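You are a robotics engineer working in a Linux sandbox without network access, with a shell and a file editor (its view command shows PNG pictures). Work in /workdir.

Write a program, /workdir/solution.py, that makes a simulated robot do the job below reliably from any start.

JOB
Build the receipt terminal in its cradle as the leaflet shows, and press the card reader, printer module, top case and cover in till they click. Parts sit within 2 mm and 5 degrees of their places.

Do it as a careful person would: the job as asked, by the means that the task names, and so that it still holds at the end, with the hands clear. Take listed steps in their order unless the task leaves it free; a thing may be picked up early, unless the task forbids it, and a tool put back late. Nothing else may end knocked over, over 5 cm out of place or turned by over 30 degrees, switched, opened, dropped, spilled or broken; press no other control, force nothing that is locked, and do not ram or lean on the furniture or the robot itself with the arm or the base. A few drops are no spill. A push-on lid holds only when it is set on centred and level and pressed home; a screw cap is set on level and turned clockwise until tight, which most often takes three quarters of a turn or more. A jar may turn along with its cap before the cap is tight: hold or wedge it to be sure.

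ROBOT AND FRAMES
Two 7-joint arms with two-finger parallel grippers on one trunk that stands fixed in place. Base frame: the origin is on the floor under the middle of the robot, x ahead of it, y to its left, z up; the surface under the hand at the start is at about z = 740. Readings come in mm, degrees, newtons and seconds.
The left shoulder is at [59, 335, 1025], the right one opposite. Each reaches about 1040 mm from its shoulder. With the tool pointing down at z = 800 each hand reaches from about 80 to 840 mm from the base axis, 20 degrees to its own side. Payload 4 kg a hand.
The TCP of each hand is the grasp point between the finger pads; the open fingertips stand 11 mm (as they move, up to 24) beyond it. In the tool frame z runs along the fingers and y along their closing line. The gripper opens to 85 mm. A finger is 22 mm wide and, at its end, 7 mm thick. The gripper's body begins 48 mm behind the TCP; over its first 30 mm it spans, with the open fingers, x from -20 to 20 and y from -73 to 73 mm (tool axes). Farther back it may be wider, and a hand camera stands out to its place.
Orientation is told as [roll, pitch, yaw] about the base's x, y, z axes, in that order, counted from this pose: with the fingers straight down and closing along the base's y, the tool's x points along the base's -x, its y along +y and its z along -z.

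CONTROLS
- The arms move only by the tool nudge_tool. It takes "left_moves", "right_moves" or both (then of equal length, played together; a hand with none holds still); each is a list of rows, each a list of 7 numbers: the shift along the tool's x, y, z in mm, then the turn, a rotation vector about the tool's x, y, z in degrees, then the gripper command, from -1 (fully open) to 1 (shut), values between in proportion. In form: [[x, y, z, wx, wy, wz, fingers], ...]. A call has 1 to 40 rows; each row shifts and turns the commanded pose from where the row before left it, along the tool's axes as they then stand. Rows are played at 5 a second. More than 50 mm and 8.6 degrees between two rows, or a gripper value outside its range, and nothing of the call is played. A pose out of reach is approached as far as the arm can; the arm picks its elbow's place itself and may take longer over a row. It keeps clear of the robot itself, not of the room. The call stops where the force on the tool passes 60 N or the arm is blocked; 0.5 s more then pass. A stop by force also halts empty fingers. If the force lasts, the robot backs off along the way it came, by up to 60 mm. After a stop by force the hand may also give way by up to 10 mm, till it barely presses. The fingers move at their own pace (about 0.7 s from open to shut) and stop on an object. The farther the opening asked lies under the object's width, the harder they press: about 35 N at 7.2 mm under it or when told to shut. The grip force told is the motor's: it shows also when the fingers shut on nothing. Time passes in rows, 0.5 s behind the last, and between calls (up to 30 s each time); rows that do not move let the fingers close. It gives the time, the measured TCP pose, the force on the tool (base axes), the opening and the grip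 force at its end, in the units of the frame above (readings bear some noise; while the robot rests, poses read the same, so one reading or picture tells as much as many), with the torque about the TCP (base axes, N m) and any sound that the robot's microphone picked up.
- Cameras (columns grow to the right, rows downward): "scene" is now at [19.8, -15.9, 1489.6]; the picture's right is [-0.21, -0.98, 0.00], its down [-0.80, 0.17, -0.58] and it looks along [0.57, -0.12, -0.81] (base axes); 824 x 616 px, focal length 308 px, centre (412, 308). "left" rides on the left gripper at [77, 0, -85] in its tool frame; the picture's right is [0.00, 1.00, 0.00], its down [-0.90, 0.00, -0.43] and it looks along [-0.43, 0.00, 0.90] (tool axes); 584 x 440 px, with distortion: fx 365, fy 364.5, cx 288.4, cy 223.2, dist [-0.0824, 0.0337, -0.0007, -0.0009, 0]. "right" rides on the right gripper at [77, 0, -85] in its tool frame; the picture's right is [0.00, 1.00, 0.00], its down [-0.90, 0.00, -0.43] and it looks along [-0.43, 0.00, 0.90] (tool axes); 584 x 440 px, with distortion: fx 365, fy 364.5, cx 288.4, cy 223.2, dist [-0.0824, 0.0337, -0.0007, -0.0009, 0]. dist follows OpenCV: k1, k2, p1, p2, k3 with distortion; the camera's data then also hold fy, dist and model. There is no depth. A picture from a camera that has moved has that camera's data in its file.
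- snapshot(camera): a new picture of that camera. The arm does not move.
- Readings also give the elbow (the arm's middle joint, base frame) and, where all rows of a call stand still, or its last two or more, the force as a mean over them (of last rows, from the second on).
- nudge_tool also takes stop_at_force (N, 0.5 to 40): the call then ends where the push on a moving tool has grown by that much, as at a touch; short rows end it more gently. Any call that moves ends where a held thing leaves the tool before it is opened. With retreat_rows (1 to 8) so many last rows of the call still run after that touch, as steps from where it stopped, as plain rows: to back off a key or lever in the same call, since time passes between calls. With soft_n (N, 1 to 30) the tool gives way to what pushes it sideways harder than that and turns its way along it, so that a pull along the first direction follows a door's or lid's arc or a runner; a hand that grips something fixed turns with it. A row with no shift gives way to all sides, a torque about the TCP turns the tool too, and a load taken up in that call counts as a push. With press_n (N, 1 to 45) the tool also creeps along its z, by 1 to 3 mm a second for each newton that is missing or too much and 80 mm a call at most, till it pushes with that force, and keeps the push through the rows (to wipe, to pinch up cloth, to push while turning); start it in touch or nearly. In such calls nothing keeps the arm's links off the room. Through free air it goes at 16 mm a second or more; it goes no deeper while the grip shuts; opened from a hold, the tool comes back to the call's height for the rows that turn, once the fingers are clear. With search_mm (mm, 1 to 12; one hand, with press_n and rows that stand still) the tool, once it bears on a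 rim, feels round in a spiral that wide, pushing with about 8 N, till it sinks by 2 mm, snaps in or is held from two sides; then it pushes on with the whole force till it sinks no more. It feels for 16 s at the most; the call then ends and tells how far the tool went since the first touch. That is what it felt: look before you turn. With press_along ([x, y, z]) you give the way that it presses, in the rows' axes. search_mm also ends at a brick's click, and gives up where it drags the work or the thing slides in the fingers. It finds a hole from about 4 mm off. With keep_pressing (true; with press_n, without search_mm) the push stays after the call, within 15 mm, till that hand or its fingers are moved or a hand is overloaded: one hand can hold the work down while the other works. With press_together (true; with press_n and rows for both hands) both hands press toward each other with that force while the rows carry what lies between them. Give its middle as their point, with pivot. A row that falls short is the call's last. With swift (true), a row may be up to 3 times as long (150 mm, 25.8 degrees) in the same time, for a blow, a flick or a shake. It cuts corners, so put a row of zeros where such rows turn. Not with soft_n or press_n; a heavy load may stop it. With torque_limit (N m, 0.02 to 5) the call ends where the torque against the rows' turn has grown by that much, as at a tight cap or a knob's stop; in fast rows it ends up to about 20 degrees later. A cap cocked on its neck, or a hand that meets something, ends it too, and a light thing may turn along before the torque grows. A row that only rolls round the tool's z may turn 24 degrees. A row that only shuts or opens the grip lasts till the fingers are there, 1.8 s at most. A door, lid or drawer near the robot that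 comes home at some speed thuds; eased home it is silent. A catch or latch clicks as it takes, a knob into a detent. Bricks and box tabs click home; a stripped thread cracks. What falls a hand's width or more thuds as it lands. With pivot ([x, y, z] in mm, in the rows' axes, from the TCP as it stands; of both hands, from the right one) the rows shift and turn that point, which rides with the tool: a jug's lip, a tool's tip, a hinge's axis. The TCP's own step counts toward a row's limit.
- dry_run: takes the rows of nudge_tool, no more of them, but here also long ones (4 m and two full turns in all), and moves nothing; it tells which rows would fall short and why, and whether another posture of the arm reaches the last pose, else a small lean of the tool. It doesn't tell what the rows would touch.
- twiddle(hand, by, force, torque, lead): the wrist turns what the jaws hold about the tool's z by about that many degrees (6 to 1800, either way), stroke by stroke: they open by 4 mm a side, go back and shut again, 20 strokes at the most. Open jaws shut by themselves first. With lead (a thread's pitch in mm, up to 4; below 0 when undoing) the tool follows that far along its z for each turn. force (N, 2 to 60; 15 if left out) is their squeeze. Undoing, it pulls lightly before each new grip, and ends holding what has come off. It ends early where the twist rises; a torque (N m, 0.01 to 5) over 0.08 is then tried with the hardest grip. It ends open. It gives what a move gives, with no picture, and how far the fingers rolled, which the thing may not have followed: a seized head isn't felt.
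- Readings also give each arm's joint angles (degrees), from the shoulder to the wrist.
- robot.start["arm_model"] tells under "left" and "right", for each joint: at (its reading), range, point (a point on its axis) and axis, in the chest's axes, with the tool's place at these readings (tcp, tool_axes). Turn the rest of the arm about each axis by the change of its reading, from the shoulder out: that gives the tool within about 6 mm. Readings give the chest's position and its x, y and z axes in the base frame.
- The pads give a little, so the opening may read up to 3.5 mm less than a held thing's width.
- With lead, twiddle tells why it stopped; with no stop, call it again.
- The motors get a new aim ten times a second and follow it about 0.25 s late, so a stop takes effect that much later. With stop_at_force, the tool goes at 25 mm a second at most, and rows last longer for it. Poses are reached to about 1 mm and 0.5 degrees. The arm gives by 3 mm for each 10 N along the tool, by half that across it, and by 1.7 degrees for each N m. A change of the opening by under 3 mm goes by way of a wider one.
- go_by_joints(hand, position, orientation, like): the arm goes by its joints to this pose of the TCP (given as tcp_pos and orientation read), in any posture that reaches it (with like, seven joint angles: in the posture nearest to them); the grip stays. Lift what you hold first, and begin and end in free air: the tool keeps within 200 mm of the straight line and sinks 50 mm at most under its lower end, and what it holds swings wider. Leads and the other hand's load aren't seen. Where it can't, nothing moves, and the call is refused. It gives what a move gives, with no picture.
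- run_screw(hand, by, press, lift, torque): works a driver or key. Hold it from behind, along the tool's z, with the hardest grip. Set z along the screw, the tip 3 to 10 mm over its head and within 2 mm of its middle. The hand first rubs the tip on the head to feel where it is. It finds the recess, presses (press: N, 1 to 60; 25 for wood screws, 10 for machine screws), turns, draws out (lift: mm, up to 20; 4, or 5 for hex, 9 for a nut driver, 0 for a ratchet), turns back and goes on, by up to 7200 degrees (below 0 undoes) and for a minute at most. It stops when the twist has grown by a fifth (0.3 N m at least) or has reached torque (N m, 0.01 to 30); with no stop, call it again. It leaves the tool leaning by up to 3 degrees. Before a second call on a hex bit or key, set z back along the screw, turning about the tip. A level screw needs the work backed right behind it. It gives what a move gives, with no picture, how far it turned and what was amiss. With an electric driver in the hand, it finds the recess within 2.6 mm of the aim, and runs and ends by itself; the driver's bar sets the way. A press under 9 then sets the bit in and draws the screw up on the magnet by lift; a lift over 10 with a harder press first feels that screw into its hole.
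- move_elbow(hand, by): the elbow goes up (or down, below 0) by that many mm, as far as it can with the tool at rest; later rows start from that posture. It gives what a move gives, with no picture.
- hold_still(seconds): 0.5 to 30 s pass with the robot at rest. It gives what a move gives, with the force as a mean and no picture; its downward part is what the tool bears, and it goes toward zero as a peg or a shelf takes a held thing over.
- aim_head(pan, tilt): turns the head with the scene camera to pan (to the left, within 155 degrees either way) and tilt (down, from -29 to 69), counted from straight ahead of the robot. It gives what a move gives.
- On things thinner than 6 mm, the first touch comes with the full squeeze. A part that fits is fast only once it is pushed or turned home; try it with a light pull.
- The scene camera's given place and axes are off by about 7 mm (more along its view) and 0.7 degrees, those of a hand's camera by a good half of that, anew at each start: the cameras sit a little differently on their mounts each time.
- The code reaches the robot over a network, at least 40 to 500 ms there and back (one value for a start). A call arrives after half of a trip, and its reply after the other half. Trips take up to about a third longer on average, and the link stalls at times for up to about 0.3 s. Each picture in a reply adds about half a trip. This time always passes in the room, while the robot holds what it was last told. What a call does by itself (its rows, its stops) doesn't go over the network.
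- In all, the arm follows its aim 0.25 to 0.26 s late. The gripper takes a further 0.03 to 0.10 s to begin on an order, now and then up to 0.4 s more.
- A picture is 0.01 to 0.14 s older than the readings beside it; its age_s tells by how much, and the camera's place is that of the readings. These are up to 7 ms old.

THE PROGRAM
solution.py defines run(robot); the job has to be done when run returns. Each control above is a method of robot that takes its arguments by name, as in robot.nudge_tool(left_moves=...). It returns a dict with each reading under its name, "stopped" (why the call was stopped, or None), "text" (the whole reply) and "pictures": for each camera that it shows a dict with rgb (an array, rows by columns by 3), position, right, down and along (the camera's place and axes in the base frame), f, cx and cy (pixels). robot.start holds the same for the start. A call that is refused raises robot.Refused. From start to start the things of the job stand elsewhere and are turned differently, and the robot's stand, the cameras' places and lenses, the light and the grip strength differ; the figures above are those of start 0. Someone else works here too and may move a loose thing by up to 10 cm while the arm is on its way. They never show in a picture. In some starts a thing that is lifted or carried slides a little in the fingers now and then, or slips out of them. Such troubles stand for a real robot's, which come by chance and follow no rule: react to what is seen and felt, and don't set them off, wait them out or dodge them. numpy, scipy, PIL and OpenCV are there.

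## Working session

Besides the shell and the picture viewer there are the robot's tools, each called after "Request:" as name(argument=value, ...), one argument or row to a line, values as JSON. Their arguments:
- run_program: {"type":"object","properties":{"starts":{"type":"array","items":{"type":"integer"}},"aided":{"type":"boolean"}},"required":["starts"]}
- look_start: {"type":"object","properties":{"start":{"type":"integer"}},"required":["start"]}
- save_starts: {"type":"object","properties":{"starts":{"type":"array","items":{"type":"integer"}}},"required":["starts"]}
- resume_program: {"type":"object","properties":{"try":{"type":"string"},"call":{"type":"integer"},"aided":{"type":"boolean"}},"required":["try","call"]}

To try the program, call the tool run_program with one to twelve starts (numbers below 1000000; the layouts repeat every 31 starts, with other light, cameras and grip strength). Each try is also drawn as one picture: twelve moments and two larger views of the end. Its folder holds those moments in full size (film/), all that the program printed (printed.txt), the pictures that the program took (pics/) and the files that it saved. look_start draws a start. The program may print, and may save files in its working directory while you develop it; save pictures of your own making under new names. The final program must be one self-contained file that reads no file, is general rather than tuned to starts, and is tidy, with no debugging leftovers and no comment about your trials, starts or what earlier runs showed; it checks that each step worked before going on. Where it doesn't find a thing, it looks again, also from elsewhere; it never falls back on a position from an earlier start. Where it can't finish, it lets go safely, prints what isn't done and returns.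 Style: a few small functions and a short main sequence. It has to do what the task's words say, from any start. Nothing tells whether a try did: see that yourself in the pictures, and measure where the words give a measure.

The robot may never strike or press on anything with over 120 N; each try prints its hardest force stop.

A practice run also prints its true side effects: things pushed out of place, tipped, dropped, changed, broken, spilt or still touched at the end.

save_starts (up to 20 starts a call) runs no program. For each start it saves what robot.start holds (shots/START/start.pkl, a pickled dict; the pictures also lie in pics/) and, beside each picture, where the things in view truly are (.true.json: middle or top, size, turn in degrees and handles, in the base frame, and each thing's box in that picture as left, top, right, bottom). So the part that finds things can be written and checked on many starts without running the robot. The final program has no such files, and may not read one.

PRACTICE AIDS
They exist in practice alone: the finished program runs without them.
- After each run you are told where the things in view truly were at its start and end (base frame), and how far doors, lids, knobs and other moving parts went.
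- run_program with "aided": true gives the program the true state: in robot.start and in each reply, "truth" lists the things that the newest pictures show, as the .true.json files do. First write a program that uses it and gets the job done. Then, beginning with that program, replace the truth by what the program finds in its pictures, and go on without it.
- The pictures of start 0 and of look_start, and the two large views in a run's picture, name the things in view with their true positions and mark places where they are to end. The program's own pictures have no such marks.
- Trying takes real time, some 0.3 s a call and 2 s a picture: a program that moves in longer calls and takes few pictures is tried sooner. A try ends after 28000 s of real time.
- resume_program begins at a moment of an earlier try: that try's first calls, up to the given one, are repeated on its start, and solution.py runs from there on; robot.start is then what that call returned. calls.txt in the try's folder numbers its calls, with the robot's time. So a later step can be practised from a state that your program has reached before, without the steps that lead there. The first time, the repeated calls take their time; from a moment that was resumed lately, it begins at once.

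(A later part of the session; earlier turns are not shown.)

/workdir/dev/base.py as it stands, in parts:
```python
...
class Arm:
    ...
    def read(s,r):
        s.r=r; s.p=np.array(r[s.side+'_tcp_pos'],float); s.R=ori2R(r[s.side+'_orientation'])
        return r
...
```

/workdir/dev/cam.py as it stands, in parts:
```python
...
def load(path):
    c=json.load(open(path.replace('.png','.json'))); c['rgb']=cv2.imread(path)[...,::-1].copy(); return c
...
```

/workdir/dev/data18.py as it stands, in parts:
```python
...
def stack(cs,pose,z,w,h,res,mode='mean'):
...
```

Request:
run_program(
  starts=[18],
)

```text
start 18: the program ran to its end; ended at 121 s after 97 calls; force stops 0; side effects: none; picture: runs/006_start18/film.png
truly, at the start (base frame, mm): green battery middle [529.0, 94.0, 749.0], turned 123.0 degrees; main board middle [565.0, 175.0, 757.0], turned -88.0 degrees; keypad middle [422.0, -166.0, 746.0], turned -39.0 degrees; display middle [558.0, -186.0, 745.0], turned -131.0 degrees; small paper roll middle [530.0, 308.0, 755.0], turned -147.0 degrees; card reader middle [368.0, -39.0, 745.0], turned 74.0 degrees; terminal printer module middle [718.0, 140.0, 756.0], turned -157.0 degrees; top case middle [511.0, -345.0, 756.0], turned -79.0 degrees; printer cover middle [683.0, -270.0, 757.0], turned 120.0 degrees; bottom case middle [595.0, -40.0, 765.0], turned -90.0 degrees; board rest middle [565.0, 175.0, 747.0], turned 0.0 degrees
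truly, at the end (base frame, mm): green battery middle [529.0, 94.0, 749.0], turned 123.0 degrees; main board middle [565.0, 175.0, 757.0], turned -88.0 degrees; keypad middle [422.0, -166.0, 746.0], turned -39.0 degrees; display middle [558.0, -186.0, 745.0], turned -131.0 degrees; small paper roll middle [530.0, 308.0, 755.0], turned -147.0 degrees; card reader middle [368.0, -39.0, 745.0], turned 74.0 degrees; terminal printer module middle [718.0, 140.0, 756.0], turned -157.0 degrees; top case middle [511.0, -345.0, 756.0], turned -79.0 degrees; printer cover middle [683.0, -270.0, 757.0], turned 120.0 degrees; bottom case middle [595.0, -40.0, 765.0], turned -90.0 degrees; roll rest middle [700.0, 230.0, 744.0], turned 0.0 degrees; yellow display cloth middle [816.0, 415.0, 754.0]
hold [400.0, 280.1, 764.1] [0.0, -0.1, 0.0] [0.6, 0.3, 0.3] 10.3 None 104.9
up5 [400.0, 280.2, 769.0] [0.0, -0.1, 0.0] [-0.2, 0.1, 0.4] 10.3 None 105.9
left go [400. 280. 780.] [0. 0. 0.] -> [399.8 279.6 780.1] [0.0, 0.4, 0.0] None t 107.0 [-4.3, 33.9, -17.0, 124.7, 23.0, 24.7, 148.9] []
w0 [399.8, 280.0, 779.6] [0.0, 0.4, 0.0] [0.2, 0.2, 1.1] 0.2 None 108.2
   cam in tool [ 76.8   -0.2  -85.87] 0.027
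touch [400.0, 279.8, 763.9] [0.0, 0.4, 0.0] [-0.1, -0.9, 1.5] 0.2 stopped in row 11 (left hand): the force on the tool changed by as much as was asked; the commanded pose now lies on the row's line, as far along as the tool got 111.7
hold [400.2, 279.8, 763.9] [0.0, 0.4, 0.0] [0.2, -0.7, 0.0] 0.2 None 113.1
up5 [399.8, 280.5, 768.9] [0.0, 0.4, 0.0] [-0.1, 0.2, -0.4] 0.2 None 114.1
t: 116.6
left_tcp_pos: [399.8, 279.9, 763.8]
left_orientation: [0.2, 0.1, 0.0]
left_force: [-6.3, 1.2, 31.9]
left_mean force: [-4.13, 1.19, 24.32]
left_wrist_torque: [0.04, 0.05, 0.02]
left_grip_width: 0.2
left_gripper_force: 14.1
left_joint angles: [-2.8, 36.2, -14.9, 125.4, 25.2, 21.3, 146.9]
left_elbow: [308.0, 348.4, 1364.5]
right_tcp_pos: [397.9, -150.1, 899.8]
right_orientation: [0.0, 0.0, 0.0]
right_force: [0.2, -0.7, -0.4]
right_mean force: [-0.05, 0.04, 0.11]
right_wrist_torque: [0.02, -0.03, 0.01]
right_grip_width: 85.1
right_gripper_force: 0.1
right_joint angles: [-4.6, 27.8, -45.0, 109.9, 24.7, 52.3, 127.4]
right_elbow: [250.6, -351.8, 1399.5]
left joints allow a turn about the tool's z of: [70.0, -360.0]
chest position: [-0.4, -0.2, 1024.6]
chest axes: [[1.0, 0.0, 0.0005], [0.0, 1.0, 0.0003], [-0.0005, -0.0003, 1.0]]
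head pan, tilt: [-5.1, 55.1]
up5 [399.8, 279.9, 763.8] [0.2, 0.0, 0.1] [-2.7, 0.9, 18.1] 0.2 None 117.6
up5 [399.8, 279.9, 763.8] [0.2, 0.0, 0.1] [-0.4, 1.6, 7.9] 0.2 None 118.7
left go [400. 280. 850.] [0. 0. 0.] -> [400.6 281.8 848.4] [-0.3, 0.3, 0.0] None t 120.1 [-12.8, 25.4, -26.6, 121.0, 17.8, 37.5, 154.1] []
{'stopped': None, 'text': 'left hand would fall short: row 1 (row 1: joint 4, 7 at its end (1 is at the shoulder); short by 70.0 mm and 0.0 degrees; no clear posture reaches the last pose from here; it does with the tool turned by [0.0, -30.0, 0.0] degrees about the base axes)', 'left hand would fall short': 'row 1 (row 1: joint 4, 7 at its end (1 is at the shoulder); short by 70.0 mm and 0.0 degrees; no clear posture reaches the last pose from here; it does with the tool turned by [0.0, -30.0, 0.0] degrees about the base axes)', 'pictures': {}}
```

```bash
cd /workdir; cat runs/006_start18/printed.txt | grep -v -e '^right_' -e '^chest' -e '^head' -e elbow | cut -c1-400
```

```text
left go [400. 200. 900.] [0. 0. 0.] -> [401.4 200.6 898.8] [0.0, 0.1, 0.0] None t 1.8 [4.1, 20.5, -21.2, 113.6, 9.9, 47.6, 149.1] []
   cam in tool [ 76.95  -0.2  -85.87] 0.02
   cam in tool [ 76.85  -0.2  -86.07] 0.05
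hold [401.4, 200.6, 899.1] [0.0, 0.0, 0.0] [-0.1, 0.5, -1.0] 84.9 None 4.2
hold [401.4, 200.6, 899.1] [0.0, 0.0, 0.0] [0.2, 0.6, 0.0] 84.9 None 5.5
   cam in tool [ 76.7  -0.2 -85.9] 0.038
zero [401.4, 200.6, 899.1] [0.0, 0.0, 0.0] [-0.6, -0.7, -0.4] 84.9 None 7.1
zero [401.4, 200.6, 899.1] [0.0, 0.0, 0.0] [-0.3, -0.1, 0.8] 84.9 None 8.2
x-.5 [400.4, 200.3, 899.1] [0.0, 0.0, 0.0] [-1.8, -0.5, -0.1] 84.9 None 9.2
x-.5 [401.0, 200.7, 899.0] [0.0, 0.0, 0.0] [-0.2, -0.1, -0.3] 84.9 None 10.3
x-.5 [399.4, 200.8, 899.6] [0.0, 0.0, 0.0] [-0.7, -0.2, -0.3] 84.9 None 11.3
x-.5 [398.3, 200.8, 900.5] [0.0, 0.0, 0.0] [-0.1, 0.4, 0.0] 84.9 None 12.4
x+.5 [399.0, 200.8, 899.8] [0.0, 0.0, 0.0] [-0.4, -0.4, -0.2] 84.9 None 13.4
x+.5 [399.7, 200.5, 899.7] [0.0, 0.0, 0.0] [0.1, -0.1, 0.1] 84.9 None 14.5
x+.5 [400.9, 199.6, 900.9] [0.0, 0.0, 0.0] [0.3, -1.2, -1.4] 84.9 None 15.5
z-20 [399.9, 199.7, 880.5] [0.0, 0.0, 0.0] [1.1, -0.2, -0.2] 84.9 None 16.6
z-20 [399.7, 198.9, 861.4] [0.0, 0.0, 0.0] [0.3, -0.1, -1.0] 84.9 None 17.6
hold [400.1, 199.1, 861.3] [0.0, 0.0, 0.0] [0.1, -0.3, -0.3] 84.9 None 19.5
z+20 [400.1, 199.8, 881.1] [0.0, -0.1, 0.0] [0.5, 0.4, 0.7] 84.9 None 20.5
z+20 [399.7, 200.2, 900.4] [0.0, -0.1, 0.0] [-0.2, 0.2, 0.8] 84.9 None 21.6
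y+30 [400.7, 228.9, 901.5] [-0.1, 0.0, 0.0] [0.2, 0.7, 0.3] 84.9 None 22.6
y+30 [400.6, 260.0, 899.5] [-0.1, 0.0, 0.0] [1.0, 0.8, 0.4] 84.9 None 23.7
y-30 [399.7, 229.7, 898.4] [0.1, 0.0, 0.0] [0.3, -0.3, -0.5] 84.9 None 24.8
y-30 [400.3, 200.1, 898.7] [0.1, 0.1, 0.0] [-0.3, -0.5, -0.7] 84.9 None 25.8
   cam in tool [ 77.15   0.25 -86.17] 0.035
right go [ 400. -150.  900.] [0. 0. 0.] -> [ 399.2 -149.5  898. ] [-0.1, -0.1, 0.0] None t 28.0 [-3.9, 27.7, -44.2, 110.0, 24.5, 51.9, 127.5] []
   cam in tool [ 76.15  -0.35 -85.53] 0.033
   cam in tool [ 75.95  -0.35 -85.53] 0.03
hold [399.5, -149.8, 898.3] [0.0, 0.0, 0.0] [-0.1, -0.1, 0.6] 85.1 None 30.4
hold [399.4, -149.8, 898.2] [0.0, 0.0, 0.0] [0.4, 0.3, 0.2] 85.1 None 31.7
   cam in tool [ 76.3   0.1 -85.2] 0.031
zero [399.5, -149.8, 898.2] [0.0, 0.0, 0.0] [0.4, -0.5, 0.0] 85.1 None 33.3
zero [399.4, -149.8, 898.2] [0.0, 0.0, 0.0] [0.3, -0.5, -0.2] 85.1 None 34.3
x-.5 [399.2, -149.9, 899.4] [0.0, 0.0, 0.0] [-0.6, -0.4, 0.3] 85.1 None 35.4
x-.5 [398.2, -149.6, 899.6] [0.0, 0.0, 0.0] [1.0, 0.1, 0.1] 85.1 None 36.4
x-.5 [398.2, -149.7, 899.6] [0.0, 0.0, 0.0] [0.5, -0.5, 0.4] 85.1 None 37.5
x-.5 [398.2, -149.6, 899.6] [0.0, 0.0, 0.0] [1.0, 0.5, 0.4] 85.1 None 38.5
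x+.5 [398.2, -149.6, 899.6] [0.0, 0.0, 0.0] [0.0, 0.9, 0.2] 85.1 None 39.6
x+.5 [398.2, -149.6, 899.6] [0.0, 0.0, 0.0] [0.5, -0.7, -0.6] 85.1 None 40.6
x+.5 [399.5, -150.0, 899.4] [0.0, 0.0, 0.0] [0.8, 0.6, 0.1] 85.1 None 41.7
z-20 [399.2, -149.9, 879.5] [0.0, 0.1, 0.0] [0.2, -0.5, 0.5] 85.1 None 42.8
z-20 [398.7, -149.1, 859.3] [0.0, 0.1, 0.0] [-0.5, -0.4, -0.2] 85.1 None 43.8
hold [398.9, -149.3, 859.6] [0.0, 0.0, 0.0] [-0.6, -0.3, -0.2] 85.1 None 45.6
z+20 [398.5, -150.5, 880.3] [0.0, -0.1, 0.0] [0.2, -0.2, -0.9] 85.1 None 46.7
z+20 [398.6, -150.6, 900.7] [0.0, -0.1, 0.0] [0.4, -0.4, 0.2] 85.1 None 47.8
y+30 [399.1, -120.5, 900.2] [-0.1, 0.1, -0.1] [-0.7, 0.5, 0.2] 85.1 None 48.8
y+30 [398.8, -89.8, 900.5] [-0.1, 0.0, 0.0] [-0.2, 0.6, -0.3] 85.1 None 49.9
y-30 [399.0, -119.8, 900.4] [0.1, 0.0, 0.0] [0.7, -1.0, -0.1] 85.1 None 51.1
y-30 [398.4, -150.0, 899.7] [0.1, 0.0, 0.0] [0.4, -0.5, 0.0] 85.1 None 52.1
   cam in tool [ 76.1    0.25 -84.9 ] 0.025
left go [400. 280. 780.] [0. 0. 0.] -> [399.7 279.7 780.7] [-0.1, 0.1, 0.0] None t 54.3 [-2.5, 33.3, -14.3, 125.1, 19.4, 23.7, 152.6] []
w85 [399.7, 279.8, 781.1] [0.0, 0.0, 0.0] [-0.6, 0.5, 0.2] 84.9 None 55.6
   cam in tool [ 76.9  -0.1 -85.9] 0.039
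touch [399.8, 279.6, 750.5] [0.0, 0.0, 0.0] [-1.1, -0.8, 1.8] 84.9 stopped in row 18 (left hand): the force on the tool changed by as much as was asked; the commanded pose now lies on the row's line, as far along as the tool got 60.5
t: 60.5
left_tcp_pos: [399.8, 279.6, 750.5]
left_orientation: [0.0, 0.0, 0.0]
left_force: [-1.1, -0.8, 1.8]
left_wrist_torque: [-0.03, -0.03, 0.03]
left_grip_width: 84.9
left_gripper_force: 0.1
left_joint angles: [0.1, 37.7, -11.0, 126.0, 22.1, 18.1, 150.1]
left joints allow a turn about the tool's z of: [70.0, -360.0]
stopped in row 18 (left hand): the force on the tool changed by as much as was asked; the commanded pose now lies on the row's line, as far along as the tool got
hold [399.8, 279.7, 750.5] [0.0, 0.0, 0.0] [-0.4, -0.3, 0.2] 84.9 None 61.8
up5 [399.4, 279.9, 756.1] [0.0, 0.0, 0.0] [0.9, 0.2, 0.4] 84.9 None 62.9
left go [400. 280. 780.] [0. 0. 0.] -> [400.2 280.4 779.2] [0.0, 0.0, 0.0] None t 64.5 [-2.7, 33.6, -14.6, 125.1, 20.6, 23.4, 151.5] []
w70 [400.1, 280.5, 779.1] [0.0, 0.0, 0.0] [0.1, 0.4, 0.0] 70.7 None 65.7
   cam in tool [ 76.6  -0.2 -85.7] 0.026
touch [400.0, 279.8, 756.0] [0.0, 0.0, 0.0] [-0.2, 0.3, -0.2] 70.7 stopped in row 13 (left hand): the force on the tool changed by as much as was asked; the commanded pose now lies on the row's line, as far along as the tool got 69.8
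hold [400.0, 279.8, 756.0] [0.0, 0.0, 0.0] [0.2, -1.2, -0.4] 70.7 None 71.1
up5 [400.8, 279.7, 761.2] [0.0, 0.0, 0.0] [-0.4, -0.5, 0.3] 70.7 None 72.2
left go [400. 280. 780.] [0. 0. 0.] -> [399.1 280.2 779.8] [0.0, 0.0, 0.0] None t 73.7 [-3.1, 33.5, -15.2, 125.3, 21.2, 23.5, 150.8] []
w55 [399.2, 280.3, 779.8] [0.0, 0.0, 0.0] [-0.2, -0.4, 0.1] 55.0 None 75.0
   cam in tool [ 76.7  -0.2 -85.7] 0.032
touch [399.9, 280.1, 759.8] [0.0, 0.0, 0.0] [-0.4, 0.2, -0.1] 55.0 stopped in row 12 (left hand): the force on the tool changed by as much as was asked; the commanded pose now lies on the row's line, as far along as the tool got 78.8
hold [399.0, 280.4, 759.9] [0.0, 0.0, 0.0] [0.0, -0.4, 0.5] 55.0 None 80.1
up5 [398.9, 280.4, 765.3] [0.0, -0.1, 0.0] [-0.2, -0.4, -0.4] 55.0 None 81.2
left go [400. 280. 780.] [0. 0. 0.] -> [400.2 279.3 779.7] [0.0, -0.1, 0.0] None t 82.2 [-3.2, 33.7, -15.6, 125.1, 21.8, 23.6, 150.1] []
w40 [400.0, 279.4, 779.3] [0.0, 0.0, 0.0] [0.6, 0.2, -0.1] 40.6 None 83.5
   cam in tool [ 76.6  -0.1 -85.7] 0.049
touch [400.0, 279.9, 762.2] [0.0, 0.0, 0.0] [-0.1, -0.2, 0.5] 40.6 stopped in row 11 (left hand): the force on the tool changed by as much as was asked; the commanded pose now lies on the row's line, as far along as the tool got 87.0
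hold [400.1, 279.9, 762.2] [0.0, 0.0, 0.0] [0.1, -0.1, 0.2] 40.6 None 88.3
up5 [400.4, 280.0, 767.5] [0.0, -0.1, 0.0] [0.4, -0.1, -0.4] 40.6 None 89.3
left go [400. 280. 780.] [0. 0. 0.] -> [400.8 280.  779.9] [0.0, -0.1, 0.0] None t 90.4 [-3.7, 33.7, -16.0, 125.0, 22.3, 23.8, 149.7] []
w25 [400.7, 279.9, 779.5] [0.0, -0.1, 0.0] [0.3, 0.0, -0.5] 25.5 None 91.7
   cam in tool [ 76.85   0.   -85.83] 0.041
touch [400.1, 279.7, 764.0] [0.0, 0.0, 0.0] [-0.7, -0.6, 1.2] 25.5 stopped in row 10 (left hand): the force on the tool changed by as much as was asked; the commanded pose now lies on the row's line, as far along as the tool got 95.0
hold [400.2, 279.7, 764.0] [0.0, -0.1, 0.0] [-0.9, 0.5, -0.2] 25.5 None 96.4
up5 [400.1, 279.7, 768.3] [0.0, -0.1, 0.0] [0.0, -0.2, 0.2] 25.8 None 97.4
left go [400. 280. 780.] [0. 0. 0.] -> [399.5 280.5 779.8] [0.0, -0.1, 0.0] None t 99.0 [-4.0, 33.7, -16.3, 125.2, 22.8, 23.8, 149.2] []
w10 [399.4, 280.5, 779.8] [0.0, -0.1, 0.0] [0.1, -0.7, 0.7] 10.3 None 100.2
   cam in tool [ 76.75   0.   -86.03] 0.048
touch [399.9, 280.2, 764.1] [0.0, 0.0, 0.0] [0.1, 0.1, 0.4] 10.3 stopped in row 10 (left hand): the force on the tool changed by as much as was asked; the commanded pose now lies on the row's line, as far along as the tool got 103.5
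hold [400.0, 280.1, 764.1] [0.0, -0.1, 0.0] [0.6, 0.3, 0.3] 10.3 None 104.9
up5 [400.0, 280.2, 769.0] [0.0, -0.1, 0.0] [-0.2, 0.1, 0.4] 10.3 None 105.9
left go [400. 280. 780.] [0. 0. 0.] -> [399.8 279.6 780.1] [0.0, 0.4, 0.0] None t 107.0 [-4.3, 33.9, -17.0, 124.7, 23.0, 24.7, 148.9] []
w0 [399.8, 280.0, 779.6] [0.0, 0.4, 0.0] [0.2, 0.2, 1.1] 0.2 None 108.2
   cam in tool [ 76.8   -0.2  -85.87] 0.027
touch [400.0, 279.8, 763.9] [0.0, 0.4, 0.0] [-0.1, -0.9, 1.5] 0.2 stopped in row 11 (left hand): the force on the tool changed by as much as was asked; the commanded pose now lies on the row's line, as far along as the tool got 111.7
hold [400.2, 279.8, 763.9] [0.0, 0.4, 0.0] [0.2, -0.7, 0.0] 0.2 None 113.1
up5 [399.8, 280.5, 768.9] [0.0, 0.4, 0.0] [-0.1, 0.2, -0.4] 0.2 None 114.1
t: 116.6
left_tcp_pos: [399.8, 279.9, 763.8]
left_orientation: [0.2, 0.1, 0.0]
left_force: [-6.3, 1.2, 31.9]
left_mean force: [-4.13, 1.19, 24.32]
left_wrist_torque: [0.04, 0.05, 0.02]
left_grip_width: 0.2
left_gripper_force: 14.1
left_joint angles: [-2.8, 36.2, -14.9, 125.4, 25.2, 21.3, 146.9]
left joints allow a turn about the tool's z of: [70.0, -360.0]
up5 [399.8, 279.9, 763.8] [0.2, 0.0, 0.1] [-2.7, 0.9, 18.1] 0.2 None 117.6
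up5 [399.8, 279.9, 763.8] [0.2, 0.0, 0.1] [-0.4, 1.6, 7.9] 0.2 None 118.7
left go [400. 280. 850.] [0. 0. 0.] -> [400.6 281.8 848.4] [-0.3, 0.3, 0.0] None t 120.1 [-12.8, 25.4, -26.6, 121.0, 17.8, 37.5, 154.1] []
{'stopped': None, 'text': 'left hand would fall short: row 1 (row 1: joint 4, 7 at its end (1 is at the shoulder); short by 70.0 mm and 0.0 degrees; no clear posture reaches the last pose from here; it does with the tool turned by [0.0, -30.0, 0.0] degrees about the base axes)', 'left hand would fall short': 'row 1 (row 1: joint 4, 7 at its end (1 is at the shoulder); short by 70.0 mm and 0.0 degr
```

```bash
cd /workdir; cat > dev/p1_geometry.py <<'E'
"""Build the receipt terminal in its cradle.

Every part is known as a few convex solids. The hand cameras are calibrated on the cradle, the parts are
found by colour and measured by their edges, on the bench, in the fingers and in the case.
Units are mm, degrees and newtons. A pose is a 4 x 4 matrix. The axes of a part are those of the finished
terminal: x from the card slot to the printer, y to the left, z up from the part's underside.
"""
import itertools
from dataclasses import dataclass

import cv2
import numpy as np
from scipy.ndimage import gaussian_filter1d
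from scipy.optimize import least_squares
from scipy.spatial import ConvexHull
from scipy.spatial.transform import Rotation

# ---------------------------------------------------------------- poses


def pose(shift=(0, 0, 0), turn=(0, 0, 0)):
    """The pose with this shift and this rotation vector."""
    matrix = np.eye(4)
    matrix[:3, :3] = Rotation.from_rotvec(np.array(turn, float), degrees=True).as_matrix()
    matrix[:3, 3] = shift
    return matrix


def flat(x, y, z, yaw=0.0):
    return pose((x, y, z), (0, 0, yaw))


def raised(matrix, by):
    return flat(0, 0, by) @ matrix


def inv(matrix):
    return np.linalg.inv(matrix)


def apply(matrix, points):
    return np.asarray(points, float) @ matrix[:3, :3].T + matrix[:3, 3]


def turn_of(matrix):
    return Rotation.from_matrix(matrix[:3, :3]).as_rotvec(degrees=True)


def yaw_of(matrix):
    return np.degrees(np.arctan2(matrix[1, 0], matrix[0, 0]))


def wrap(angle):
    return (angle + 180) % 360 - 180


def gap(a, b):
    """Distance and angle between two poses."""
    return np.linalg.norm(a[:3, 3] - b[:3, 3]), np.linalg.norm(turn_of(inv(a) @ b))


def unit(vectors):
    return vectors / (np.linalg.norm(vectors, axis=-1, keepdims=True) + 1e-9)


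# ---------------------------------------------------------------- shapes


def box(x, y, z, colour, bevel=0.0):
    """A box between these bounds, as (corners, colour); a bevel rounds its edges."""
    corners = np.array(list(itertools.product(x, y, z)), float)
    if bevel:
        inward = np.sign(corners.mean(0) - corners) * bevel
        steps = [(0, 1, 1), (1, 0, 1), (1, 1, 0), (.3, .3, 1), (.3, 1, .3), (1, .3, .3)]
        corners = np.vstack([corners + inward * step for step in steps])
    return corners, colour


def rod(axis, span, middle, radius, colour, sides=12):
    """A cylinder along one of the axes; middle gives its other two coordinates."""
    angles = np.arange(sides) * 2 * np.pi / sides
    ring = np.array(middle) + radius * np.c_[np.cos(angles), np.sin(angles)]
    return np.vstack([np.insert(ring, axis, end, axis=1) for end in span]), colour


def mirrored(axis, *solids):
    """The solids and their mirror images along this axis."""
    flip = np.where(np.arange(3) == axis, -1, 1)
    return [*solids, *((corners * flip, colour) for corners, colour in solids)]


class Shape:
    """Convex solids, with their face planes and points sampled along their edges."""

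    def __init__(self, *solids):
        planes, colours, self.starts, samples = [], [], [], []
        for corners, colour in solids:
            hull = ConvexHull(corners)
            faces = np.unique(hull.equations.round(4) + 0.0, axis=0)
            self.starts.append(len(planes))
            planes.extend(faces)
            colours.append(colour)
            samples.extend(self.edge_samples(hull))
        self.planes, self.colours = np.array(planes), np.array(colours, float)
        self.points, self.tangents, self.left, self.right = np.array(samples).transpose(1, 0, 2)
        self.corners = np.vstack([corners for corners, _ in solids])
        self.low, self.high = self.corners.min(0), self.corners.max(0)
        self.middle = (self.low + self.high) / 2

    @staticmethod
    def edge_samples(hull, spacing=2.5):
        for face, (triangle, neighbours) in enumerate(zip(hull.simplices, hull.neighbors)):
            for k, other in enumerate(neighbours):
                left, right = hull.equations[face, :3], hull.equations[other, :3]
                if other > face and left @ right < 0.9999:
                    a, b = hull.points[np.delete(triangle, k)]
                    count = int(np.linalg.norm(b - a) / spacing + 0.3)
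                    for i in range(count):
                        yield a + (b - a) * (i + 0.75) / (count + 0.5), unit(b - a), left, right

    def cast(self, origins, directions):
        """Depth, solid and face normal where each ray first meets the shape (depth inf for a miss)."""
        slope = directions @ self.planes[:, :3].T
        slope[slope == 0] = 1e-9
        depth = -(origins @ self.planes[:, :3].T + self.planes[:, 3]) / slope
        entering = np.where(slope < 0, depth, -np.inf)
        enter = np.maximum.reduceat(entering, self.starts, axis=1)
        leave = np.minimum.reduceat(np.where(slope > 0, depth, np.inf), self.starts, axis=1)
        enter[(enter > leave) | (enter < 0)] = np.inf
        nearest = enter.min(1)
        face = (entering == nearest[:, None]).argmax(1)
        return nearest, enter.argmin(1), self.planes[face, :3]


TEAL, BROWN, GREY, LIGHT = (62, 132, 140), (160, 102, 60), (135, 137, 140), (170, 172, 175)
WHITE, STEEL, BLACK, GLASS = (235, 232, 222), (195, 196, 198), (38, 38, 42), (72, 86, 98)
RED, YELLOW, GREEN, BLUE = (215, 70, 60), (225, 195, 60), (60, 160, 85), (66, 106, 175)
ORANGE, OLIVE, LAMINATE, HOLE = (225, 145, 65), (140, 130, 50), (62, 78, 72), (50, 70, 72)

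BENCH = Shape(box((-3000, 3000), (-3000, 3000), (-10, 0), TEAL))
CRADLE = Shape(
    box((-120, 120), (-56, 56), (0, 8), BROWN),
    box((-103, 103), (-41, 41), (8, 10.5), GREY),
    *mirrored(0, box((102.5, 105), (-39, 39), (8, 30), LIGHT)),
    *mirrored(1, box((-101, 101), (40.5, 43), (8, 30), LIGHT),
              *mirrored(0, box((70, 119), (44, 54), (8, 18), BROWN), box((106, 119), (30, 44), (8, 18), BROWN)),
              *(solid for x in (-68, -3) for solid in (
                  box((x - 5, x + 5), (24, 28.5), (10.5, 30), LIGHT),
                  box((x - 5, x + 5), (28.5, 40.5), (10.5, 36), LIGHT))),
              box((-43, 13), (20, 22), (10.5, 17), GREY),
              box((28, 30.5), (17, 27), (10.5, 36), LIGHT),
              box((39, 42), (30, 39), (10.5, 30), LIGHT)),
    *(box((x - 1, x + 1), (-12, 12), (10.5, 17), GREY) for x in (-50.5, 20.5)))
READER = Shape(
    box((-8.5, 14), (-20, 20), (0, 8.8), BLACK),
    box((-14, -8.5), (-20, 20), (0, 9), ORANGE),
    box((-8, 13), (-20, 20), (8.8, 9), STEEL))
BATTERY = Shape(
    box((-34, 34), (-19, 19), (0, 18), GREEN, bevel=3),
    box((-22, 22), (-12, 12), (18, 18.1), WHITE))
BOARD = Shape(
    box((-63, 63), (-28, 28), (1, 2.5), LAMINATE),
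    box((-52.5, -8), (-23, 15), (2.5, 5), STEEL),
    box((-2.5, 10), (-22, 0), (2.5, 4), STEEL),
    box((16.5, 33), (-18, -1), (2.5, 5), WHITE),
    box((12.5, 34), (2.5, 20), (2.5, 4), OLIVE),
    box((-55.5, -46.5), (19.5, 26.5), (2.5, 5), STEEL),
    box((53, 62), (14.5, 26.5), (2.5, 4), STEEL),
    box((-62, -56), (-24, 23), (2.5, 5), BLACK),
    rod(2, (2.5, 6), (49.5, -12), 11, YELLOW),
    rod(2, (6, 6.1), (49.5, -12), 6, STEEL))
PRINTER = Shape(
    box((-26, -10), (-31, 31), (0, 30), BLACK),
    box((-10, 29), (-31, 31), (12, 28), BLACK),
    box((-10, 20), (-31, 31), (0, 12), BLACK),
    box((-25.7, -20.8), (-28, 28), (29, 32), WHITE),
    *mirrored(1, box((-25, -11.5), (28.7, 31.2), (30, 32), STEEL), box((-26, 29), (31, 33), (10, 27), BLACK),
              box((13, 25), (31, 33), (27, 32), BLACK)),
    box((-22, -13.5), (33.5, 36), (26, 31), WHITE),
    box((-30.5, -27), (-20, -14), (20, 25), WHITE))
KEYPAD = Shape(
    box((-30, 30), (-38, 38), (0, 3), WHITE),
    *mirrored(1, rod(2, (3, 3.1), (0, 34), 2.4, HOLE, 6)),
    box((-24, 24), (-24, 24), (3, 11), BLACK),
    *(box((x - 4.7, x + 4.7), (y - 8.2, y + 8.2), (3, 13), colour if x == -21 else BLACK)
      for x in (-21, -10.5, 0, 10.5, 21) for y, colour in ((18.3, RED), (0, YELLOW), (-18.3, GREEN))))
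DISPLAY = Shape(
    box((-28, 28), (-38, 38), (0, 3), STEEL),
    *mirrored(1, rod(2, (3, 3.1), (0, 34), 2.4, HOLE, 6)),
    box((-21.5, 21.5), (-26.7, 26.7), (3, 9.4), BLACK),
    box((-18.5, 18.5), (-23.7, 23.7), (9.4, 9.5), GLASS))
TOP_CASE = Shape(
    box((-69.5, -59.5), (-43, 43), (0, 17), BLUE), box((-4.5, 10), (-43, 43), (14.5, 17), BLUE),
    box((55, 69.5), (-43, 43), (0, 17), BLUE), box((58.5, 63.5), (-14, 14), (17, 17.1), (150, 170, 205)),
    *mirrored(1, box((-69.5, 69.5), (27.5, 43), (0, 17), BLUE),
              ([(x, y, z) for y in (35, 39) for x, z in ((-55, 17), (-37, 32), (4, 32), (6, 17))] * np.ones(3), BLUE)))
ROLL = Shape(rod(1, (-28.5, 28.5), (0, 15), 15, WHITE, 32), rod(1, (-28.6, 28.6), (0, 15), 5.5, BLACK))
COVER = Shape(
    box((-35.5, 35.5), (-43, 43), (0, 25), WHITE, bevel=3),
    box((-27.2, -24.2), (-30, 30), (25, 25.1), BLACK),
    box((-6, 6), (-16, 16), (25, 35), WHITE))
E
cat > dev/p2_vision.py <<'E'


def tip_reach(width):
    """How far the fingertips stand beyond the tool point at this opening."""
    return np.interp(width, (0, 10, 25.5, 40.6, 55, 70.7, 85), (23.9, 24.1, 23.9, 22.3, 19.8, 16.0, 10.5))


def finger_shape(width):
    """The fingers and their links in the tool's axes, drawn a little stout."""
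    y, z = width / 2, tip_reach(width)
    return Shape(*mirrored(1, box((-12.5, 12.5), (y - 0.5, y + 9), (z - 40, z + 1), BLACK),
                           box((-16, 16), (y + 3, y + 24), (z - 60, z - 33), BLACK),
                           box((-21, 21), (0, y + 34), (z - 110, z - 52), BLACK)))


# ---------------------------------------------------------------- seeing


class Picture:
    """A camera picture; correction is the camera's true pose in the axes of the reported one."""

    def __init__(self, data, correction=np.eye(4), fingers=()):
        self.rgb = cv2.GaussianBlur(data["rgb"].astype(np.float32), (0, 0), 0.7)
        self.reported = np.eye(4)
        self.reported[:3, :3] = Rotation.from_matrix(np.c_[data["right"], data["down"], data["along"]]).as_matrix()
        self.reported[:3, 3] = data["position"]
        self.pose = self.reported @ correction
        self.lens = np.array([[data["f"], 0, data["cx"]], [0, data.get("fy", data["f"]), data["cy"]], [0, 0, 1.0]])
        self.dist = np.array(data.get("dist", np.zeros(5)), float)
        self.fingers = list(fingers)

    def project(self, points):
        local = apply(inv(self.pose), points)
        x, y = np.moveaxis(np.clip(local[..., :2] / np.maximum(local[..., 2:], 1), -2, 2), -1, 0)
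        k1, k2, p1, p2, k3 = self.dist
        r2 = x * x + y * y
        radial = 1 + r2 * (k1 + r2 * (k2 + r2 * k3))
        bent = np.stack([x * radial + 2 * p1 * x * y + p2 * (r2 + 2 * x * x),
                         y * radial + 2 * p2 * x * y + p1 * (r2 + 2 * y * y)], -1)
        return bent * np.diag(self.lens)[:2] + self.lens[:2, 2]

    def rays(self, pixels):
        straight = cv2.undistortPoints(np.array(pixels, float).reshape(-1, 1, 2), self.lens, self.dist)[:, 0]
        return unit(np.c_[straight, np.ones(len(straight))] @ self.pose[:3, :3].T)

    def holds(self, pixels, margin=4):
        return np.all((pixels > margin) & (pixels < np.array(self.rgb.shape[1::-1]) - 1 - margin), axis=-1)

    def sample(self, pixels):
        """Colours at a two-dimensional array of pixels."""
        return cv2.remap(self.rgb, pixels.astype(np.float32), None, cv2.INTER_LINEAR, borderMode=cv2.BORDER_REPLICATE)


def render(scene, origins, directions):
    """Colour, depth and index of the thing that each ray meets; scene is a list of (shape, pose)."""
    colour, depth = np.zeros((len(directions), 3)), np.full(len(directions), np.inf)
    index = np.full(len(directions), -1)
    for k, (shape, where) in enumerate(scene):
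        starts = np.broadcast_to(apply(inv(where), origins), directions.shape)
        local = directions @ where[:3, :3]
        radius = np.linalg.norm(shape.high - shape.middle)
        near = np.flatnonzero(np.linalg.norm(np.cross(shape.middle - starts, local), axis=1) < radius)
        hit, solid, normal = shape.cast(starts[near], local[near])
        first = hit < depth[near]
        shade = 0.6 + 0.4 * normal[first] @ where[2, :3]
        near = near[first]
        colour[near], depth[near], index[near] = shape.colours[solid[first]] * shade[:, None], hit[first], k
    return colour, depth, index


@dataclass
class Edges:
    """The visible edge points of a shape, and how strongly the picture steps near each."""
    points: np.ndarray
    pixels: np.ndarray
    normals: np.ndarray
    offsets: np.ndarray
    strength: np.ndarray

    def nearest_peak(self, around, within):
        """For each point the offset of the best step near the given one, and its strength."""
        window = np.exp(-0.5 * ((self.offsets - around[:, None]) / within) ** 2)
        peaks = (self.strength >= np.roll(self.strength, 1, 1)) & (self.strength > np.roll(self.strength, -1, 1))
        peaks[:, [0, -1]] = False
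        merit = self.strength * window * peaks
        best, rows = merit.argmax(1).clip(1, len(self.offsets) - 2), np.arange(len(around))
        before, at, after = (self.strength[rows, best + k] for k in (-1, 0, 1))
        between = np.clip(0.5 * (before - after) / np.minimum(before - 2 * at + after, -1e-6), -0.5, 0.5)
        return self.offsets[best] + between * (self.offsets[1] - self.offsets[0]), at * (merit.max(1) > 0.02)


def find_edges(picture, shape, where, scene, reach):
    """Compare the picture with the edges that the shape would show there, up to reach pixels to each side."""
    eye = picture.pose[:3, 3]
    sight = apply(inv(where), eye) - shape.points
    left, right = np.sum(sight * shape.left, 1) > 0, np.sum(sight * shape.right, 1) > 0
    sharp = np.sum(shape.left * shape.right, 1) < 0.6
    pixels = picture.project(apply(where, shape.points))
    keep = ((left != right) | (left & sharp)) & picture.holds(pixels)
    if not keep.any():
        return None
    points, pixels = shape.points[keep], pixels[keep]
    along = unit(picture.project(apply(where, points + shape.tangents[keep])) - pixels)
    normals = along[:, ::-1] * (-1, 1)
    everything = [(shape, where), *scene, *picture.fingers]
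    probes = np.vstack([pixels, pixels + 1.2 * normals, pixels - 1.2 * normals])
    colour, depth, index = (np.stack(np.split(a, 3)) for a in render(everything, eye, picture.rays(probes)))
    step = colour[1] - colour[2]
    keep = ((depth[0] > np.linalg.norm(apply(where, points) - eye, axis=1) - 0.6) & (np.linalg.norm(step, axis=1) > 25)
            & np.all(index <= len(scene), axis=0))
    if keep.sum() < 8:
        return None
    points, pixels, along, normals, step = (a[keep] for a in (points, pixels, along, normals, step))
    offsets = np.arange(-reach - 2, reach + 2.1, 0.5)
    across = pixels[:, None] + offsets[:, None] * normals[:, None]
    profile = sum(picture.sample(across + k * along[:, None]) for k in (-2, -1, 0, 1, 2)) / 5
    slope = np.gradient(profile, 0.5, axis=1)
    agreeing = np.maximum(np.einsum("nsc,nc->ns", slope, unit(step)), 0)
    strength = 0.8 * agreeing + 0.2 * np.linalg.norm(slope, axis=2)
    return Edges(points, pixels, normals, offsets, strength / (strength + 12))


def moved(shape, where, change):
    """The pose after a shift and turn (six numbers) in the shape's own axes, about its middle."""
    return where @ pose(shape.middle + change[:3], change[3:]) @ pose(-shape.middle)


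def best_change(edges, jacobian, blur):
    """The change, in units of its spread, that lays the most edge points on steps of the picture."""
    random = np.random.default_rng(0)
    count = jacobian.shape[1]
    elite, scatter = np.zeros((1, count)), 1.0
    for size in (3000, 1000, 600, 400):
        strength = gaussian_filter1d(edges.strength, 2 * max(blur * scatter, 0.5), axis=1, mode="nearest")
        strength[:, [0, -1]] = 0
        trials = elite[np.arange(size) % len(elite)] + scatter * random.standard_normal((size, count))
        trials[:len(elite)] = elite
        index = np.rint((trials @ jacobian.T - edges.offsets[0]) * 2).astype(int).clip(0, len(edges.offsets) - 1)
        score = strength[np.arange(len(jacobian)), index].mean(1) - 0.002 * np.sum(trials ** 2, 1)
        elite, scatter = trials[np.argsort(-score)[:12]], scatter * 0.35
    return elite[0]


def fit(picture, shape, where, scene, spread):
    """Fit the shape's pose to the picture's edges; spread tells how far off each of its six numbers may be.

    Returns the pose and the share of its edges that the picture bears out.
    """
    basis = np.diag(np.array(spread, float))[np.flatnonzero(spread)]
    total, support = np.zeros(len(basis)), 0.0
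    scale = picture.lens[0, 0] / np.linalg.norm(apply(where, shape.middle) - picture.pose[:3, 3])
    swing = scale * (max(spread[:3]) + np.radians(max(spread[3:])) * np.linalg.norm(shape.high - shape.middle) / 2)
    for stage in range(3):
        here = moved(shape, where, total @ basis)
        edges = find_edges(picture, shape, here, scene, int(min(4 + 3 * swing, 70)) if stage == 0 else 4)
        if edges is None:
            return where, 0.0
        nudged = [picture.project(apply(moved(shape, where, (total + 0.01 * k) @ basis), edges.points))
                  for k in np.eye(len(basis))]
        jacobian = np.sum((np.array(nudged) - edges.pixels) * edges.normals, 2).T / 0.01
        change = best_change(edges, jacobian, swing / 5) if stage == 0 else np.zeros(len(basis))
        for within in (2.0, 1.3, 1.0, 1.0):
            found, strength = edges.nearest_peak(jacobian @ change, within)
            miss = found - jacobian @ change
            weighted = jacobian.T * strength / (1 + (miss / (0.6 * within)) ** 2)
            change += np.linalg.solve(weighted @ jacobian + np.eye(len(basis)), weighted @ miss - total - change)
        total += change
        support = np.mean((strength > 0.25) & (np.abs(miss) < 1.2))
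    return moved(shape, where, total @ basis), support
E
cat > dev/build.sh <<'E'
#!/bin/bash
cd /workdir; cat dev/p[0-9]_*.py > dev/sol.py; cat dev/sol.py "$@" > solution.py
E
chmod +x dev/build.sh; dev/build.sh
cat > dev/viz.py <<'E'
import sys; sys.path.insert(0,'/workdir/dev')
from sol import *
import pickle
def overlay(pic,shape,where,scene,size=440,half=None,text='',edges=True):
    c=pic.project(apply(where,shape.corners)); mid=(c.min(0)+c.max(0))/2
    half=half or max((c.max(0)-c.min(0)).max()/2+12,30)
    half=min(half,300); k=size/(2*half)
    M=np.array([[-k,0,size/2+k*mid[0]],[0,-k,size/2+k*mid[1]]])
    im=cv2.warpAffine(pic.rgb,M,(size,size),flags=cv2.INTER_CUBIC).clip(0,255).astype(np.uint8)
    e=find_edges(pic,shape,where,scene,4) if edges else None
    if e is not None:
        f,s=e.nearest_peak(np.zeros(len(e.points)),1.0)
        for p,ok in zip(e.pixels@M[:,:2].T+M[:,2],(s>.25)&(abs(f)<1.2)):
            cv2.circle(im,(int(p[0]*16),int(p[1]*16)),18,(0,255,0) if ok else (255,0,255),-1,cv2.LINE_AA,4)
    for i,t in enumerate(text.split('\n')):
        cv2.putText(im,t,(4,16+16*i),0,.5,(0,0,0),3);cv2.putText(im,t,(4,16+16*i),0,.5,(255,255,0),1)
    return im
def sheet(ims,f,cols=4):
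    ims=list(ims)
    while len(ims)%cols: ims.append(np.zeros_like(ims[0]))
    cv2.imwrite(f,np.vstack([np.hstack(ims[i:i+cols]) for i in range(0,len(ims),cols)])[...,::-1])
def mount(side): return np.array([[0,-.9026,-.4305,76.8],[1,0,0,0],[0,-.4305,.9026,-85.9 if side=='left' else -85.2],[0,0,0,1]])
def six(T): return np.r_[T[:3,3],turn_of(T)].round(2)
np.set_printoptions(suppress=True,linewidth=200)
E
python3 - <<'E'
import sys; sys.path.insert(0,'/workdir/dev')
from viz import *
BA=pickle.load(open('dev/ba18.pkl','rb'))
log=pickle.load(open('runs/006_start18/log.pkl','rb'))
ims=[]
for side,r,c in log[8:]:
    x=BA[side,6];p=Picture(c,pose(x[:3],x[3:]));tool=p.reported@inv(mount(side))
    uv=np.stack(np.meshgrid(np.arange(584),np.arange(440)),-1).reshape(-1,2)
    col,d,i=render([(finger_shape(r[side+'_grip_width']),tool)],p.pose[:3,3],p.rays(uv))
    m=(i>=0).reshape(440,584).astype(np.uint8)
    im=(255*(c['rgb']/255)**.6).astype(np.uint8);cv2.drawContours(im,cv2.findContours(m,cv2.RETR_LIST,cv2.CHAIN_APPROX_NONE)[0],-1,(255,0,0),1)
    ims.append(im[200:])
sheet(ims[:6],'v/a.png',3)
E
```

```text
(no output)
```

View /workdir/v/a.png

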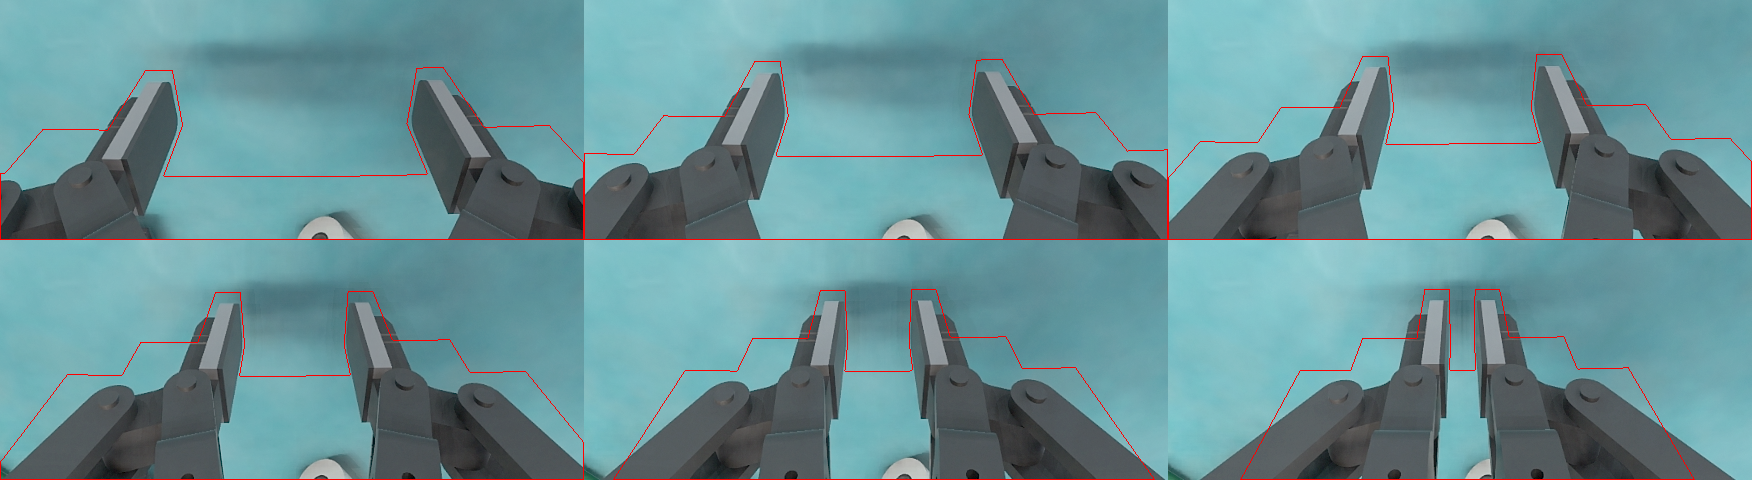

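```bash
cd /workdir; python3 - <<'E'
s=open('dev/p2_vision.py').read()
a=s.index("    return Shape(*mirrored(1, box((-12.5");b=s.index("# ---------------------------------------------------------------- seeing")
s=s[:a]+'''    return Shape(*mirrored(1, box((-12.5, 12.5), (y - 0.7, y + 9), (z - 40, z + 1), BLACK),
                           box((-8, 8), (y + 6, y + 16), (z - 42, z - 13), BLACK),
                           box((-15, 15), (y + 1, y + 22), (z - 80, z - 40), BLACK),
                           box((-15, 15), (y + 15, y + 52), (z - 90, z - 48), BLACK)))


'''+s[b:]
open('dev/p2_vision.py','w').write(s)
E
dev/build.sh
cat > dev/fit18.py <<'E'
from viz import *
import time
BA=pickle.load(open('dev/ba18.pkl','rb'))
log=pickle.load(open('runs/005_start18/log.pkl','rb'))
POSE=dict(bot=(595,-40,0),read=(368,-39,74+90),boar=(565,175,2),modu=(718,140,-67),keyp=(422,-166,51),disp=(558,-186,-41),case=(511,-345,11),roll=(530,308,-57),cove=(683,-270,210))
SH=dict(bot=CRADLE,read=READER,boar=BOARD,modu=PRINTER,keyp=KEYPAD,disp=DISPLAY,case=TOP_CASE,roll=ROLL,cove=COVER)
scene=[(BENCH,flat(0,0,740))]
F=finger_shape(85)
def pics(n):
    for m,side,y,pt,r in log:
        if m.startswith(n):
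            x=BA[side,6];p=Picture(r['pictures'][side],pose(x[:3],x[3:]));p.fingers=[(F,p.reported@inv(mount(side)))];p.side=side
            yield p
if __name__=='__main__':
  ims=[]
  for n in SH:
    x,y,a=POSE[n];T=flat(x,y,754 if n=='boar' else 740,a);out=[]
    t=time.time()
    for k,p in enumerate(pics(n)):
        T0=T@flat(3,-4,0,3)
        W,s=fit(p,SH[n],T0,scene,(4,4,0,0,0,4));d=six(inv(T)@W)
        out.append([d[0],d[1],d[5],s])
        if k==3: ims.append(overlay(p,SH[n],W,scene,580))
    out=np.array(out);print(n,(time.time()-t)/len(out));print(out.T.round(2)[:,:16])
  sheet(ims,'v/a.png',3)
E
python3 dev/fit18.py
```

```text
bot 0.32575252652168274
[[ 0.2   1.25  0.3   1.18  0.63  0.24  0.4  -0.03  0.41 -0.01  0.28 -0.53  0.25  0.23  0.44  0.36]
 [ 0.05  0.28  0.16  0.07  0.24  0.7   0.01  1.17  0.14  0.15  0.26  0.18  0.22 -0.38  0.37 -0.75]
 [ 0.02  0.02 -0.    0.01  0.01  0.08  0.03  0.1   0.01  0.04 -0.01  0.03 -0.03 -0.07  0.01 -0.07]
 [ 0.72  0.72  0.67  0.69  0.69  0.65  0.71  0.59  0.65  0.67  0.68  0.73  0.7   0.63  0.68  0.61]]
read 0.03410884737968445
[[ 0.01 -1.92 -0.29  0.54  0.03  1.51  0.09 -0.76]
 [-0.66 -1.28 -0.75 -2.41 -0.95 -0.27 -0.71  0.48]
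 [-0.29 -0.12 -0.26 -0.1  -0.32 -0.27 -0.26 -0.39]
 [ 1.    0.84  1.    0.91  1.    0.96  1.    0.92]]
boar 0.0873982310295105
[[-0.02  2.65  0.11  0.05  0.08 -2.42  0.05  0.02]
 [ 0.36  0.06 -0.06  2.38  0.06 -0.12  0.42 -2.19]
 [-0.14 -0.03 -0.13  0.14 -0.12 -0.12 -0.09 -0.28]
 [ 0.9   0.78  0.91  0.84  0.9   0.82  0.9   0.81]]
modu 0.06886285543441772
[[-0.08  0.08  0.09 -0.35 -0.13  0.09  0.06 -0.87]
 [ 0.65  2.47  0.25  0.64  0.09 -0.15  0.07  0.37]
 [ 0.    0.23  0.25  0.48  0.28  0.02  0.3   1.55]
 [ 0.78  0.6   0.82  0.57  0.78  0.81  0.76  0.54]]
keyp 0.09437346458435059
[[ 0.17  0.92  0.01 -0.73  0.28 -0.75  0.03  0.72]
 [-0.25 -0.79 -0.34 -0.6  -0.2   0.3  -0.29  0.55]
 [-0.39 -0.49 -0.32 -0.31 -0.27 -0.3  -0.29 -0.13]
 [ 0.9   0.66  0.9   0.67  0.89  0.65  0.91  0.72]]
disp 0.056217461824417114
[[ 0.9   1.98  0.68  1.84  0.77 -0.18  1.07 -0.18]
 [ 0.62  1.56  0.53 -0.42  0.71 -0.43  0.76  1.54]
 [ 0.44  0.54  0.43  0.21  0.43  0.41  0.43  0.39]
 [ 0.91  0.69  0.87  0.64  0.89  0.59  0.93  0.63]]
case 0.1187380850315094
[[ 0.3   0.85  0.44  0.79  0.41  0.52  0.78  0.41]
 [-0.03  0.08 -0.33  0.28  0.1  -0.31 -0.03 -0.49]
 [ 0.04 -0.21 -0.06 -0.28  0.04  0.24  0.05  0.1 ]
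 [ 0.55  0.6   0.54  0.58  0.53  0.6   0.57  0.58]]
roll 0.02753564715385437
[[ 0.16  0.58  0.28 -1.1  -0.13 -0.34 -0.12  1.09]
 [ 0.31  1.19  0.46  0.65  0.56 -0.38  0.54 -0.13]
 [-0.02 -0.04  0.01  0.2  -0.03 -0.19  0.06 -0.09]
 [ 1.    0.93  1.    0.88  1.    0.94  1.    0.94]]
cove 0.047918856143951416
[[-0.43 -0.37 -0.66 -0.81 -0.6  -0.71 -0.83 -0.64]
 [-0.13 -0.12 -0.19 -0.79 -0.36 -0.45 -0.3  -0.27]
 [-0.14 -0.29 -0.14 -0.24 -0.15 -0.14 -0.14 -0.12]
 [ 0.82  0.91  0.97  0.83  0.88  0.79  0.96  0.83]]
```

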